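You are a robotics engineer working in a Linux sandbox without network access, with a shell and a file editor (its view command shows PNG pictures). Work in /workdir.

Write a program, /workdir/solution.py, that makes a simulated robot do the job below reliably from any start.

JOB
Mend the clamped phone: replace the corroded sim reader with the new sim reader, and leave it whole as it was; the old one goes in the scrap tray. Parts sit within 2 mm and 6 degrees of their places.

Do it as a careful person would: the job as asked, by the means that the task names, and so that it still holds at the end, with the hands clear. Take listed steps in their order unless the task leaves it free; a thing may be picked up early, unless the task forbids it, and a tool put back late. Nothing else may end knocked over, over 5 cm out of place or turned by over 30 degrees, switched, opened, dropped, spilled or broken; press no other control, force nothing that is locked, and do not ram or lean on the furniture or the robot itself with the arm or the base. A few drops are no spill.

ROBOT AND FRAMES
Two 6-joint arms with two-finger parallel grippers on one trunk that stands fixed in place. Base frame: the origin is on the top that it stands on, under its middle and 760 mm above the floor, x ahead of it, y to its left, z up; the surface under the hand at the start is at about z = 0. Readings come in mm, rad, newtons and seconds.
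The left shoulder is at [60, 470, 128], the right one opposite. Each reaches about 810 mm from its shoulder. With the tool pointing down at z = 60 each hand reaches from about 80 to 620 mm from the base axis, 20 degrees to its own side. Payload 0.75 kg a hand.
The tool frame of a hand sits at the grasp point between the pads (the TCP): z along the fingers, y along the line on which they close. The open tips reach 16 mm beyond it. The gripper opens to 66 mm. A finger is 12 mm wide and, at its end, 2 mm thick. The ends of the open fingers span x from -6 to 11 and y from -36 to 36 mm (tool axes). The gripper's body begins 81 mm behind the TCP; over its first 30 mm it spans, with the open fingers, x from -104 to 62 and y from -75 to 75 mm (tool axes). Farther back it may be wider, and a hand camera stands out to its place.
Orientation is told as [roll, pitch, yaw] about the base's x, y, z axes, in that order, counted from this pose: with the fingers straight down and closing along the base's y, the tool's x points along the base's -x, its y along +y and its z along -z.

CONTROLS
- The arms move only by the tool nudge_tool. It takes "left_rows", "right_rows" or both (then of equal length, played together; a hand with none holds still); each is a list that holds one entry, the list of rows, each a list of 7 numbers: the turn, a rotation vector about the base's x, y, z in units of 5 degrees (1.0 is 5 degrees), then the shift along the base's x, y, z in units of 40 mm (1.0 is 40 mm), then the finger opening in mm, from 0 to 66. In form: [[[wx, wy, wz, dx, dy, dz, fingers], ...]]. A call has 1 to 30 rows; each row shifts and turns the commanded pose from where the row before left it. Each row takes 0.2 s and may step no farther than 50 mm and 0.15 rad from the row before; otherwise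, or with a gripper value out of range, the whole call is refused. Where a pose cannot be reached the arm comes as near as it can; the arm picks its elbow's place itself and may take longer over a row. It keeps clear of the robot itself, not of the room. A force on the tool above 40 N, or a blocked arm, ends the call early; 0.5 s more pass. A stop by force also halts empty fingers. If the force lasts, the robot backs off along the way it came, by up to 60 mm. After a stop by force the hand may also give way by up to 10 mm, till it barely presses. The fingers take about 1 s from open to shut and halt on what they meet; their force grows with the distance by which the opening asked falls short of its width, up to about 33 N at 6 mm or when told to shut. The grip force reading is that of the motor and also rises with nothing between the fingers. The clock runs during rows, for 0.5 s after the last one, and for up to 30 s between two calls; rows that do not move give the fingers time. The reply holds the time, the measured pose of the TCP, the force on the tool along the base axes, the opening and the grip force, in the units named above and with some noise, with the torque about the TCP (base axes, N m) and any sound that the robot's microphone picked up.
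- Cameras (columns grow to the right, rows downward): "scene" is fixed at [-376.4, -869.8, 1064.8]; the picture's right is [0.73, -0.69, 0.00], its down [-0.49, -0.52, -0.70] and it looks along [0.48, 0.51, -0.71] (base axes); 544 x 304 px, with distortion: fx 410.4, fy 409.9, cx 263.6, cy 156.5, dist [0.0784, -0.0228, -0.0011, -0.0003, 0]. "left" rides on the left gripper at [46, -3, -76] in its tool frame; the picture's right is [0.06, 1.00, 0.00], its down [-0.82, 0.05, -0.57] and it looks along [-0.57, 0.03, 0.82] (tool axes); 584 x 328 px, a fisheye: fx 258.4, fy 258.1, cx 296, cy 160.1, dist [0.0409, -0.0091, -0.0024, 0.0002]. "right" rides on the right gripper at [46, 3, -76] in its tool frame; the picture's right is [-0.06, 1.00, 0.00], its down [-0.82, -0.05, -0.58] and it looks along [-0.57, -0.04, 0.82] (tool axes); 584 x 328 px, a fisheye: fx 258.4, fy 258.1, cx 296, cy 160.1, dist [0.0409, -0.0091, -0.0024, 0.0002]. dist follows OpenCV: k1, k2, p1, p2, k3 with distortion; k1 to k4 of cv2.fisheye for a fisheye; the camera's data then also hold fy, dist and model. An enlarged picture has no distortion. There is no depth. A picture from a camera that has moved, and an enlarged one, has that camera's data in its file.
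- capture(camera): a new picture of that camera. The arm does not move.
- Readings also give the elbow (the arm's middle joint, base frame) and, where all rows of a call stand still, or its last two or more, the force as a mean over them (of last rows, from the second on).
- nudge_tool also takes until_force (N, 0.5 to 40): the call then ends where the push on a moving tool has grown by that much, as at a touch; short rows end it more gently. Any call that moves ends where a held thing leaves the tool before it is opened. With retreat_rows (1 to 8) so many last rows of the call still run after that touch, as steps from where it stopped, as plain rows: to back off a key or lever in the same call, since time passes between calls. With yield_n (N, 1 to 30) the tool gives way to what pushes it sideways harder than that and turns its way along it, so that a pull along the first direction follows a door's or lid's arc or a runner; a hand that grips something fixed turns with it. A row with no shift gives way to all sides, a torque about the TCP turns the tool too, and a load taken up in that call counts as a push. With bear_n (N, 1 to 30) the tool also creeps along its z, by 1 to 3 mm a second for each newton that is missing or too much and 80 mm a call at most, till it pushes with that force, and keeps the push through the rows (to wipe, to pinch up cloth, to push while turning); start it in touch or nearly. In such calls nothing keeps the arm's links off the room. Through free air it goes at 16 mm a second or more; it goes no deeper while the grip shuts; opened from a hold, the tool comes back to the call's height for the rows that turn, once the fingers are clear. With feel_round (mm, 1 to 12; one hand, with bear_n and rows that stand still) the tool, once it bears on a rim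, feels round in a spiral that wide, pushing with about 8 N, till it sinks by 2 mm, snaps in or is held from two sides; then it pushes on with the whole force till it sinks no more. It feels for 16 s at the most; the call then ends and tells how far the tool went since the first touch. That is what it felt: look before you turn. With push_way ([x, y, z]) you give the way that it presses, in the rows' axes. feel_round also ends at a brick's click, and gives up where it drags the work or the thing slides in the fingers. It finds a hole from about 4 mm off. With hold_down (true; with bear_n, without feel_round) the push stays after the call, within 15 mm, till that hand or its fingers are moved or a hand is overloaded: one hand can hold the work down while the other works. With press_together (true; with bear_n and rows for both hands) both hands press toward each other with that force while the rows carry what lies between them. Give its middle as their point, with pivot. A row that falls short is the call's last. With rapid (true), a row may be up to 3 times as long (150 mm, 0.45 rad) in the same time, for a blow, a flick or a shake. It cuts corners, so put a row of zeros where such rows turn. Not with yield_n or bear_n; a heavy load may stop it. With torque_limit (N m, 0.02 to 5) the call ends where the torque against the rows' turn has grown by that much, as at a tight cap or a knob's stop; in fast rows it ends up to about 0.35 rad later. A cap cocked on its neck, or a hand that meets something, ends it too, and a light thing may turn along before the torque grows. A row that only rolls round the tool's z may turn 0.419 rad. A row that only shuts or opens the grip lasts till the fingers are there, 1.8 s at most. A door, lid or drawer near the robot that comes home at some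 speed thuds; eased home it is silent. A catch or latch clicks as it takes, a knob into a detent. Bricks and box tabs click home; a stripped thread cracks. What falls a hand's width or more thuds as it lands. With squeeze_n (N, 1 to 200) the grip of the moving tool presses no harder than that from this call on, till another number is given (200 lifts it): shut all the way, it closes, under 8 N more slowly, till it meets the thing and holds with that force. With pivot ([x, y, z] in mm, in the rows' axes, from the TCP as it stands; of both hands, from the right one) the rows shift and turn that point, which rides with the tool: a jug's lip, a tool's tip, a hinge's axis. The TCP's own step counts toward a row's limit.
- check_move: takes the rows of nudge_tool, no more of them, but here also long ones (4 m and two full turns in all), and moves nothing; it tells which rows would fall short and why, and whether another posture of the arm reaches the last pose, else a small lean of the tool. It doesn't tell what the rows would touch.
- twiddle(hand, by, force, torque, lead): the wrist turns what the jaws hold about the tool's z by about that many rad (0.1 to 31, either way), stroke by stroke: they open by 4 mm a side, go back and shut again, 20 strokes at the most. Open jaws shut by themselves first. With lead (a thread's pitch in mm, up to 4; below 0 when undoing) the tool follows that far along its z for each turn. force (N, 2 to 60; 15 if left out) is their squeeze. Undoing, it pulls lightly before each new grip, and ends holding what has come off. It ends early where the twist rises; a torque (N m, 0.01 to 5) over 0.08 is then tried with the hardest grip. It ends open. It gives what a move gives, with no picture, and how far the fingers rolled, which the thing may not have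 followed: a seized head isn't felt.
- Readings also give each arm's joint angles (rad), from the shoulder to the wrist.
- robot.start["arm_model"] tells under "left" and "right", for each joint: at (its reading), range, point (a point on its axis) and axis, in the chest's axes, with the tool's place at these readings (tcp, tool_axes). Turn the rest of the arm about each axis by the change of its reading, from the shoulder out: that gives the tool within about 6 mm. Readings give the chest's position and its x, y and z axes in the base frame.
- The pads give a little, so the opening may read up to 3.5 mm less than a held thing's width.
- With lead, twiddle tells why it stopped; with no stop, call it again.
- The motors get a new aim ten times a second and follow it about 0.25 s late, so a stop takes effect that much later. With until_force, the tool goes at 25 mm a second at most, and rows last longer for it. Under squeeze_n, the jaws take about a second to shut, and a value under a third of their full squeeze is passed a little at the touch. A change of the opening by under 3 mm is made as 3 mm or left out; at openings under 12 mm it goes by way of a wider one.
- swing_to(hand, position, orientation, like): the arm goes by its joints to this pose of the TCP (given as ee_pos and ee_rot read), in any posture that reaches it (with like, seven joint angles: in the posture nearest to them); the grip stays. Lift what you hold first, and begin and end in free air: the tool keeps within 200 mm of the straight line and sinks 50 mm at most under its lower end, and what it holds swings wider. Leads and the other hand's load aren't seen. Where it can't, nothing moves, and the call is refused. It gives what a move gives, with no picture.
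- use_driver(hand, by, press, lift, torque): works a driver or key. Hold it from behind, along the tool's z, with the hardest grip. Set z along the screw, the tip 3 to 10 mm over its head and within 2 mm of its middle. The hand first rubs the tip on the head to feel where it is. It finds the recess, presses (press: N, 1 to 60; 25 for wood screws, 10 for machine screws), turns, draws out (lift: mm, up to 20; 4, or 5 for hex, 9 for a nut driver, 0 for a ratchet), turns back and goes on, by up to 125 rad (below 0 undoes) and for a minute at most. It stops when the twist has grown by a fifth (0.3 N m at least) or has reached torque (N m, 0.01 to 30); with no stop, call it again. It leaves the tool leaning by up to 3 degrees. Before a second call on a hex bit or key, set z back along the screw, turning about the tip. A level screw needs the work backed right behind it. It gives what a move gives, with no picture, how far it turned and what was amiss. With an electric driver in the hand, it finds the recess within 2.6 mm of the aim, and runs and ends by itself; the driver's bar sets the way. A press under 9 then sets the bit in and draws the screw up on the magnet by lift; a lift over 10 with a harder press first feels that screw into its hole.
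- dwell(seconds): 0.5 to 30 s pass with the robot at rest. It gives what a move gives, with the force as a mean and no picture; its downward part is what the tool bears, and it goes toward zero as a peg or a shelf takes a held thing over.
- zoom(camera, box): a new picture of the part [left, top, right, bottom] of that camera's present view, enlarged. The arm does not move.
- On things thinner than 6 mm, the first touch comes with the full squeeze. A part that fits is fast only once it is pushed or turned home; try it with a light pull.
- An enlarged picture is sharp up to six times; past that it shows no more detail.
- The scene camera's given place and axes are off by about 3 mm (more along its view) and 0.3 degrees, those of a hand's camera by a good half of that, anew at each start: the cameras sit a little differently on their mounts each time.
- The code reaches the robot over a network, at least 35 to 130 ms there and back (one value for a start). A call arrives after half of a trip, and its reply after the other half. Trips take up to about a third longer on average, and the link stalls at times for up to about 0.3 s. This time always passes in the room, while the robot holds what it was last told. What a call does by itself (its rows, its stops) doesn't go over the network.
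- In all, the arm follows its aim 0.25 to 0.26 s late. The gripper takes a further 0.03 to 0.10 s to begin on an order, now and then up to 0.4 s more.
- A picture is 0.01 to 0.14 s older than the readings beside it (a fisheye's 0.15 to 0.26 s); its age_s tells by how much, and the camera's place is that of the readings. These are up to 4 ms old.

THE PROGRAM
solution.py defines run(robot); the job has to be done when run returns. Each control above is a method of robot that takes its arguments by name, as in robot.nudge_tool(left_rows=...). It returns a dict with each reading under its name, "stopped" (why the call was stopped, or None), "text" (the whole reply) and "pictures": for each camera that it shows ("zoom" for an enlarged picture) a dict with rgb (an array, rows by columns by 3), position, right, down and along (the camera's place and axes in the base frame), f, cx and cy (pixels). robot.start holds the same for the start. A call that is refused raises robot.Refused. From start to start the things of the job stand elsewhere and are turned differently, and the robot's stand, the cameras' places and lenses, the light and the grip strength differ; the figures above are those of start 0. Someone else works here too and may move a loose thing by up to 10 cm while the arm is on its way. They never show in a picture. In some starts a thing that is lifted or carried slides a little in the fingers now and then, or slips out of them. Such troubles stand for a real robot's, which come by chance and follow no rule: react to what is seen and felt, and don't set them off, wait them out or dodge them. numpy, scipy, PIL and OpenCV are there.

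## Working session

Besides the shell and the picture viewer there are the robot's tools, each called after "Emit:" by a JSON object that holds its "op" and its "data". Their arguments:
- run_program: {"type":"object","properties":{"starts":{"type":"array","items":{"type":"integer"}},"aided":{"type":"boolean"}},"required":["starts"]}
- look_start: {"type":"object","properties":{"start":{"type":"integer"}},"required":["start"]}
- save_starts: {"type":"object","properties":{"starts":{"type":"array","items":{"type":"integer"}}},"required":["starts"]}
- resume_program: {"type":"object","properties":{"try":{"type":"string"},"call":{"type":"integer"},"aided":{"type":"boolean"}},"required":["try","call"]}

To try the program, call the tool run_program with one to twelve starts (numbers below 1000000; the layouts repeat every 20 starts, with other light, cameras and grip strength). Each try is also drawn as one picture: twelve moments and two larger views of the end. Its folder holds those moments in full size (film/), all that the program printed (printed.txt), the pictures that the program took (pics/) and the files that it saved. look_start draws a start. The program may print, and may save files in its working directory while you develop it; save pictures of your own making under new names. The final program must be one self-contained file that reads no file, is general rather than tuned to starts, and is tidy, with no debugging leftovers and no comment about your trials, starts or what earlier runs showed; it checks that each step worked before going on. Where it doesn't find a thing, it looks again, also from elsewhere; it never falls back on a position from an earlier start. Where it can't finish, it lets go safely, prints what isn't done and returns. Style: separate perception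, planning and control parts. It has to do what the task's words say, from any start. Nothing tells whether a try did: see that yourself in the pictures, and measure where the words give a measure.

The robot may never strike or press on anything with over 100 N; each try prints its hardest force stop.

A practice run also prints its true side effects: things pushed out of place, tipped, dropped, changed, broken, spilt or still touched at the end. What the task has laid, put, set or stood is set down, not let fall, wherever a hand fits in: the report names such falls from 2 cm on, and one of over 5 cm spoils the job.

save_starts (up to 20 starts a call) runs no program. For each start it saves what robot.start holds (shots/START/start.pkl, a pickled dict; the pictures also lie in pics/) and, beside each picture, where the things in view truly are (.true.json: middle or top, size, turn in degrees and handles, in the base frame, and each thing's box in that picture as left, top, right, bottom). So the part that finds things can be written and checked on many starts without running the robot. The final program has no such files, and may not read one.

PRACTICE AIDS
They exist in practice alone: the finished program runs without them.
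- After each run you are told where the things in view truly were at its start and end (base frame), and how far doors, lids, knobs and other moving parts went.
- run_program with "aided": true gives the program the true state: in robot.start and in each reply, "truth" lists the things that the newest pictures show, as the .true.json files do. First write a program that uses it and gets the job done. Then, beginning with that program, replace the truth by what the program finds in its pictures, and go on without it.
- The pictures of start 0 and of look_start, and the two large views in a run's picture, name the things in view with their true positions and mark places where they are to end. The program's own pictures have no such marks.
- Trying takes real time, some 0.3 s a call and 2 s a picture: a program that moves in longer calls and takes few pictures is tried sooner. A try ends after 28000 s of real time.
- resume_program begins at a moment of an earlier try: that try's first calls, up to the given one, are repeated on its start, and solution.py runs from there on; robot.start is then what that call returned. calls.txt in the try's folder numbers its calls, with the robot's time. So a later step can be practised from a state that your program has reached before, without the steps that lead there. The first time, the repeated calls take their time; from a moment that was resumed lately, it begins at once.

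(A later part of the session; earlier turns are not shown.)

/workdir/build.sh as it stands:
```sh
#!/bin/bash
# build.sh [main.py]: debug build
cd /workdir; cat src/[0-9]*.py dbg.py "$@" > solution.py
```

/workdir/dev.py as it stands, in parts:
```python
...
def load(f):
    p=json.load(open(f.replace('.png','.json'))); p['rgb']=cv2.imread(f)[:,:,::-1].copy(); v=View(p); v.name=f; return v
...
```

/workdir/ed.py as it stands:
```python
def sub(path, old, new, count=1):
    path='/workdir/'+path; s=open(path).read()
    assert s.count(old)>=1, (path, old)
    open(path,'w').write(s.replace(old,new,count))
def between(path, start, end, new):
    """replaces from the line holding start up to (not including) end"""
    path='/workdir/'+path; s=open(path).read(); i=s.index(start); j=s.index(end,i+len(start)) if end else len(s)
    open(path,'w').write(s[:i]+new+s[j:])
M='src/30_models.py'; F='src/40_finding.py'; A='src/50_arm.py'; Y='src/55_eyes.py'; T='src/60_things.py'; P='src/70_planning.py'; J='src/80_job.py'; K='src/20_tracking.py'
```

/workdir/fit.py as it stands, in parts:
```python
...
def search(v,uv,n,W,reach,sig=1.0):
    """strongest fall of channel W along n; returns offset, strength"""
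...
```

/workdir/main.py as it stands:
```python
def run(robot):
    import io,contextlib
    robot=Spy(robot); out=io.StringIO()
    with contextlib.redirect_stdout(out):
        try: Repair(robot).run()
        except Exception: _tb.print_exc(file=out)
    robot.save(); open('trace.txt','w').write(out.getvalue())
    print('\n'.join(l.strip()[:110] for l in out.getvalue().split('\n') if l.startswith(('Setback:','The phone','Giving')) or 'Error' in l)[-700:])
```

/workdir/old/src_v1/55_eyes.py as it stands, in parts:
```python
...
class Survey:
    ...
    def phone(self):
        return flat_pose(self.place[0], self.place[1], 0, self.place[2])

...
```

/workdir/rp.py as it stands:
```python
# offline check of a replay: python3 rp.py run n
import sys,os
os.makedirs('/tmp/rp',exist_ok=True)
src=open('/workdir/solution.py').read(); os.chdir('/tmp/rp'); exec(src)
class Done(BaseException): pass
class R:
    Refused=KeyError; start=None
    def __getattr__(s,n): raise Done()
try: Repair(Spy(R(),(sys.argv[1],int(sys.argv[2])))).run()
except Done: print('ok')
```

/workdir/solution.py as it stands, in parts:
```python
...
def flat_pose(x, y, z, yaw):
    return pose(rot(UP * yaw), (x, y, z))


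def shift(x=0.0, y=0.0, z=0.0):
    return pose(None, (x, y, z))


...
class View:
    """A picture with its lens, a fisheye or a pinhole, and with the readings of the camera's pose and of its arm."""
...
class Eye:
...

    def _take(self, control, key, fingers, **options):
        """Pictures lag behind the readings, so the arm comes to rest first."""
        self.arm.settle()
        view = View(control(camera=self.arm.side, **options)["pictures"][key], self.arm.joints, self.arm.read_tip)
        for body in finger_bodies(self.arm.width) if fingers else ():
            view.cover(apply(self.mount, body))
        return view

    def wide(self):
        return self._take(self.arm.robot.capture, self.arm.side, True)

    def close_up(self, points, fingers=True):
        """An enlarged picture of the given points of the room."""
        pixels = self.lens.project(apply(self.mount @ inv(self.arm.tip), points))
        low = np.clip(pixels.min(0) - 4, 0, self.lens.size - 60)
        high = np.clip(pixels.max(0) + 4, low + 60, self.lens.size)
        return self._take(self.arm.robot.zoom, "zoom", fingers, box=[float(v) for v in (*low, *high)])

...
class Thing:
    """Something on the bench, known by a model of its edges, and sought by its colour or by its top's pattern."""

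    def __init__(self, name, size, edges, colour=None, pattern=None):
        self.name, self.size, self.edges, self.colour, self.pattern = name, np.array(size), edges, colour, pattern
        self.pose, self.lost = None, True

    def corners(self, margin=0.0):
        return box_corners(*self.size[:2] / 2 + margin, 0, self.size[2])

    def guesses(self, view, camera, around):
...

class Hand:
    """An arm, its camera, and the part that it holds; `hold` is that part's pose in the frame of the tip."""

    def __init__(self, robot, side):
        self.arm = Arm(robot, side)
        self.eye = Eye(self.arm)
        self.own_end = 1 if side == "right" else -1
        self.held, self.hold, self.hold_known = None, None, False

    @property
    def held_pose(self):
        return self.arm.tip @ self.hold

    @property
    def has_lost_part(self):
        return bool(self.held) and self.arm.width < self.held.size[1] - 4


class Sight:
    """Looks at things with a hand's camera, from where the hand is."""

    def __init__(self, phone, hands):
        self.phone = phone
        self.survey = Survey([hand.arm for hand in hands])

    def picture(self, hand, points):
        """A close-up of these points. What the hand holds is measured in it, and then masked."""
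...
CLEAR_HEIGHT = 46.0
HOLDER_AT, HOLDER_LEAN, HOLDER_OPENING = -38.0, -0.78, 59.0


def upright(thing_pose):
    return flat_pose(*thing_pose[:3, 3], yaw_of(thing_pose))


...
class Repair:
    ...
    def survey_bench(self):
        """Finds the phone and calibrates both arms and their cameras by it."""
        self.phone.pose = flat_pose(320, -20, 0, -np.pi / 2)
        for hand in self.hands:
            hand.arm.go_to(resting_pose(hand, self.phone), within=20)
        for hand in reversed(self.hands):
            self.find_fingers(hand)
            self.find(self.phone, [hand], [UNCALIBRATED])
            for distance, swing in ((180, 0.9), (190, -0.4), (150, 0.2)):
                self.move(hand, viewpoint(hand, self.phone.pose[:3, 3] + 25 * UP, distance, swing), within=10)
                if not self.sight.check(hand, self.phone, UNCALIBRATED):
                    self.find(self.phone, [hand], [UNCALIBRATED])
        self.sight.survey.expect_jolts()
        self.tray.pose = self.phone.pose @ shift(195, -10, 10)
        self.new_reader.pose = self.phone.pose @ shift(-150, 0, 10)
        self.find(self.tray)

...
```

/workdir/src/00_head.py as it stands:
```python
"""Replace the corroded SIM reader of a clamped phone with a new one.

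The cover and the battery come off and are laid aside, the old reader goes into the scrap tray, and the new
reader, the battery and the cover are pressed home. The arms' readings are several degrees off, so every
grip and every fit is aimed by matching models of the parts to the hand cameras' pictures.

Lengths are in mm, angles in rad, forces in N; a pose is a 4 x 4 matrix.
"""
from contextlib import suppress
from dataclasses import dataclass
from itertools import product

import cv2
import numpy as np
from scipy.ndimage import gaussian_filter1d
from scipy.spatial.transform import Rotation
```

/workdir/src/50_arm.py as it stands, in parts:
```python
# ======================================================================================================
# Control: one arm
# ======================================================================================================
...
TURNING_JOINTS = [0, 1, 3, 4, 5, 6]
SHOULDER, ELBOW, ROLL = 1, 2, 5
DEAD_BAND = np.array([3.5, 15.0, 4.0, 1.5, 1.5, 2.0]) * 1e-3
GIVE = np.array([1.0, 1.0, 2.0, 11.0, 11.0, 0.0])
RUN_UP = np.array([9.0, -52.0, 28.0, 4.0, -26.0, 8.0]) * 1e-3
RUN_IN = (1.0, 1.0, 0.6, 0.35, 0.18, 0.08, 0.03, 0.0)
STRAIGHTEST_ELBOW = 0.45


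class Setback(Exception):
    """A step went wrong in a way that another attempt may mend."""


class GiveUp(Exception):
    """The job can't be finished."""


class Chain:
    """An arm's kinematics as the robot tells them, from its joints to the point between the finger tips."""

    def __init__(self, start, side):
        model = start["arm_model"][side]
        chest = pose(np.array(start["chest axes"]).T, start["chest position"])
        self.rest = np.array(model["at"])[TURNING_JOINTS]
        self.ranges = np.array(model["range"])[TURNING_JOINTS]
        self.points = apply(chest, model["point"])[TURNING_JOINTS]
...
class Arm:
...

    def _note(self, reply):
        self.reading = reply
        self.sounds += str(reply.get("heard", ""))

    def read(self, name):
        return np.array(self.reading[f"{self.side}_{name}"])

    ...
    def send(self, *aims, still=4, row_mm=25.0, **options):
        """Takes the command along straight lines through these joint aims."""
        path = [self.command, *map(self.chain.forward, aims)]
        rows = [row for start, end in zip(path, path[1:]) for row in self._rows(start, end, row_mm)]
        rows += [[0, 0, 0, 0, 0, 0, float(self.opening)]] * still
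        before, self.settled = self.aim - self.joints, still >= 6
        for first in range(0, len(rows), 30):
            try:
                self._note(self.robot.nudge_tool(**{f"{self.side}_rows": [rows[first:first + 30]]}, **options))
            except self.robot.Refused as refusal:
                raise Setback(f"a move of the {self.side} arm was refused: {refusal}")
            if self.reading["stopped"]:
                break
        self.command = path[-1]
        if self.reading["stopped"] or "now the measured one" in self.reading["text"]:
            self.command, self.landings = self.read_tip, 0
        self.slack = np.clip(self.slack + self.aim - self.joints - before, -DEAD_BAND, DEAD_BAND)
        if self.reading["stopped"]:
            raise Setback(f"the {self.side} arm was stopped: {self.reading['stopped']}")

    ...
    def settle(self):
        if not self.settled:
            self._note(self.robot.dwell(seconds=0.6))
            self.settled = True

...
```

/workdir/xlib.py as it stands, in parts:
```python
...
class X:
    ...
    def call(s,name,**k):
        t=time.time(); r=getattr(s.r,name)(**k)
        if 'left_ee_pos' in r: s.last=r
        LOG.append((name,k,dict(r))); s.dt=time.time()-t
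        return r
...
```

```bash
cd /workdir && git mv 2>/dev/null; mv src/50_arm.py src/75_arm.py && sed -i "s#src/50_arm.py#src/75_arm.py#" ed.py && cat > e4.py <<'E'
from ed import *
# exceptions to the head
between(A,'class Setback(','class Chain:','')
open('/workdir/src/00_head.py','a').write('''

class Setback(Exception):
    """A step went wrong in a way that another attempt may mend."""


class GiveUp(Exception):
    """The job can't be finished."""
''')
# Hand to the control part
s=open('/workdir/'+T).read(); hand=s[s.index('class Hand:'):s.index('class Sight:')]
sub(T,hand,'')
open('/workdir/'+A,'a').write('\n\n'+hand.rstrip()+'\n')
# one way to call the robot
between(A,'    def _note(','    def read(','''    def call(self, control, **options):
        """Calls one of the robot's controls, and notes what was heard meanwhile."""
        try:
            reply = getattr(self.robot, control)(**options)
        except self.robot.Refused as refusal:
            raise Setback(f"{control} was refused: {refusal}") from refusal
        self.sounds += str(reply.get("heard", ""))
        return reply

''')
between(A,'            try:\n                self._note(self.robot.nudge_tool(','            if self.reading["stopped"]:\n                break','''            self.reading = self.call("nudge_tool", **{f"{self.side}_rows": [rows[first:first + 30]]}, **options)
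''')
sub(A,'''            self._note(self.robot.dwell(seconds=0.6))
            self.settled = True''','''            self.reading, self.settled = self.call("dwell", seconds=0.6), True''')
between(Y,'    def _take(','        for body in','''    def _take(self, control, key, fingers, **options):
        """Pictures lag behind the readings, so the arm comes to rest first."""
        self.arm.settle()
        picture = self.arm.call(control, camera=self.arm.side, **options)["pictures"][key]
        view = View(picture, self.arm.joints, self.arm.read_tip)
''')
sub(Y,'self._take(self.arm.robot.capture,','self._take("capture",')
sub(Y,'self._take(self.arm.robot.zoom,','self._take("zoom",')
# where searches begin
sub(P,'''HOLDER_AT, HOLDER_LEAN, HOLDER_OPENING = -38.0, -0.78, 59.0
''','''HOLDER_AT, HOLDER_LEAN, HOLDER_OPENING = -38.0, -0.78, 59.0

# Where the searches begin: for the phone between the arms, and for the rest beyond the phone's two ends.
BETWEEN_THE_ARMS = flat_pose(320, -20, 0, -np.pi / 2)
RIGHT_OF_PHONE, LEFT_OF_PHONE = shift(195, -10, 10), shift(-150, 0, 10)
''')
sub(J,'self.phone.pose = flat_pose(320, -20, 0, -np.pi / 2)','self.phone.pose = BETWEEN_THE_ARMS')
sub(J,'''        self.tray.pose = self.phone.pose @ shift(195, -10, 10)
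        self.new_reader.pose = self.phone.pose @ shift(-150, 0, 10)
''','''        self.tray.pose, self.new_reader.pose = self.phone.pose @ RIGHT_OF_PHONE, self.phone.pose @ LEFT_OF_PHONE
''')
sub(T,'''    """Something on the bench, known by a model of its edges, and sought by its colour or by its top's pattern."""''',
'''    """Something on the bench, known by a model of its edges, and sought by its colour or by its top's pattern.
    While it is `lost`, its `pose` only tells where to begin the search."""''')
sub(A,'# Control: one arm','# Control: an arm and its hand')
sub(A,'''SHOULDER, ELBOW, ROLL = 1, 2, 5
''','''SHOULDER, ELBOW, ROLL = 1, 2, 5
STRAIGHTEST_ELBOW = 0.45

# For each turning joint: its lag from friction, how much it gives under a load compared with the shoulder,
# and where a landing begins. RUN_IN is the share of that run-up that is left after each step of the landing.
''')
sub(A,'''0.03, 0.0)
STRAIGHTEST_ELBOW = 0.45
''','''0.03, 0.0)
''')
E
python3 e4.py; awk 'length>120{print FILENAME": "FNR}' src/*.py; ./build.sh main.py; python3 - <<'E'
import pickle
L=pickle.load(open('/workdir/runs/038_start47/log.pkl','rb'))
print({n:sorted(set(k for a,_,r in L if a==n for k in r if not k.startswith(('left','right','chest')))) for n in ('zoom','capture','dwell','nudge_tool')})
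print([(i,n,r['heard']) for i,(n,k,r) in enumerate(L) if r.get('heard')])
E
sed -n '/^# Control: an arm/,/^class Chain/p' solution.py; sed -n '/^class Arm/,/def read(/p' solution.py
```

```text
{'zoom': ['1.25 times; it has an f, cx and cy of its own', '1.33 times; it has an f, cx and cy of its own', '1.40 times; it has an f, cx and cy of its own', '1.42 times; it has an f, cx and cy of its own', '1.56 times; it has an f, cx and cy of its own', '1.63 times; it has an f, cx and cy of its own', '1.65 times; it has an f, cx and cy of its own', '1.77 times; it has an f, cx and cy of its own', '1.86 times; it has an f, cx and cy of its own', '1.89 times; it has an f, cx and cy of its own', '1.93 times; it has an f, cx and cy of its own', '1.94 times; it has an f, cx and cy of its own', '1.95 times; it has an f, cx and cy of its own', '1.98 times; it has an f, cx and cy of its own', '2.01 times; it has an f, cx and cy of its own', '2.03 times; it has an f, cx and cy of its own', '2.04 times; it has an f, cx and cy of its own', '2.06 times; it has an f, cx and cy of its own', '2.09 times; it has an f, cx and cy of its own', '2.13 times; it has an f, cx and cy of its own', '2.14 times; it has an f, cx and cy of its own', '2.17 times; it has an f, cx and cy of its own', '2.20 times; it has an f, cx and cy of its own', '2.26 times; it has an f, cx and cy of its own', '2.27 times; it has an f, cx and cy of its own', '2.29 times; it has an f, cx and cy of its own', '2.44 times; it has an f, cx and cy of its own', '2.48 times; it has an f, cx and cy of its own', '2.51 times; it has an f, cx and cy of its own', '2.73 times; it has an f, cx and cy of its own', '3.15 times; it has an f, cx and cy of its own', '3.23 times; it has an f, cx and cy of its own', '3.89 times; it has an f, cx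 and cy of its own', '3.90 times; it has an f, cx and cy of its own', '3.95 times; it has an f, cx and cy of its own', '5.47 times; it has an f, cx and cy of its own', '5.57 times; it has an f, cx and cy of its own', '8.43 times; it has an f, cx and cy of its own', 'stopped', 'text'], 'capture': ['stopped', 'taken', 'text'], 'dwell': ['clock', 'stopped', 'text'], 'nudge_tool': ['clock', 'heard', 'stopped', 'stopped in row 10 (right hand)', 'text', 'the right tool went since the first touch']}
[(51, 'nudge_tool', 'pop'), (105, 'nudge_tool', 'pop'), (150, 'nudge_tool', 'snap'), (152, 'nudge_tool', 'pop'), (161, 'nudge_tool', 'snap'), (230, 'nudge_tool', 'snap')]
# Control: an arm and its hand
# ======================================================================================================

TIP = shift(4, 0, 16)
OPEN = 66.0
TURNING_JOINTS = [0, 1, 3, 4, 5, 6]
SHOULDER, ELBOW, ROLL = 1, 2, 5
STRAIGHTEST_ELBOW = 0.45

# For each turning joint: its lag from friction, how much it gives under a load compared with the shoulder,
# and where a landing begins. RUN_IN is the share of that run-up that is left after each step of the landing.
DEAD_BAND = np.array([3.5, 15.0, 4.0, 1.5, 1.5, 2.0]) * 1e-3
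GIVE = np.array([1.0, 1.0, 2.0, 11.0, 11.0, 0.0])
RUN_UP = np.array([9.0, -52.0, 28.0, 4.0, -26.0, 8.0]) * 1e-3
RUN_IN = (1.0, 1.0, 0.6, 0.35, 0.18, 0.08, 0.03, 0.0)


class Chain:
class Arm:
    """Moves the point between one hand's finger tips to true poses, in spite of friction and joint offsets.

    Friction lets each joint lag behind its aim by up to its dead band; `slack` is that lag at present, and
    `lead` is how far the aims must lie from the joints' goals in a landing.
    """

    def __init__(self, robot, side):
        self.robot, self.side = robot, side
        self.chain = Chain(robot.start, side)
        self.reading = robot.start
        self.offsets = np.zeros(6)
        self.command = pose(POINTING_DOWN, self.read("ee_pos")) @ TIP
        self.slack, self.lead, self.landings = np.zeros(6), np.zeros(6), 0
        self.opening = OPEN
        self.sounds = ""
        self.settled = True

    def call(self, control, **options):
        """Calls one of the robot's controls, and notes what was heard meanwhile."""
        try:
            reply = getattr(self.robot, control)(**options)
        except self.robot.Refused as refusal:
            raise Setback(f"{control} was refused: {refusal}") from refusal
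        self.sounds += str(reply.get("heard", ""))
        return reply

    def read(self, name):
```

Emit:
{"op": "save_starts", "data": {"starts": [47]}}

```text
shots/47: start.pkl, pics/000_scene.true.json, pics/000_right.true.json, pics/000_left.true.json
```

```bash
cd /workdir && timeout 560 python3 rp.py 038_start47 249 2>&1 | tail -4; cat src/[0-9]*.py > solution.py; cp -r src old/src_v7; python3 -c "import ast;ast.parse(open('solution.py').read())"; wc -l solution.py; grep -n "^# [A-Z]" solution.py; grep -n "open(\|pickle\|imwrite\|trace\|print(" solution.py
```

```text
    replayed; drift 0
ok
1560 solution.py
28:# Geometry
99:# Perception: pictures and edge matching
277:# Perception: models of the things
279:# A thing's frame lies in the middle of its underside, x along its length. The phone's frame lies on the
372:# Perception: finding things whose place isn't known
457:# Perception: the hand cameras, and the arms' calibration
552:# Perception: where the things are
555:# How far a pose may lie from its guess, along and about the thing's own axes.
564:# The heights at which a loose part may lie: on the bench, in the tray or on its pad, and on the phone.
735:# Planning
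741:# Where the searches begin: for the phone between the arms, and for the rest beyond the phone's two ends.
873:# Control: an arm and its hand
882:# For each turning joint: its lag from friction, how much it gives under a load compared with the shoulder,
1128:# Control: the job
1523:                print(f"Setback: {setback}.")
1538:            print(f"The hands are not clear, as {reason}.")
1553:            print("The phone is mended.")
1555:            print(f"Giving up, as {reason}. Not done: {', '.join(step[0] for step in steps)}.")
```

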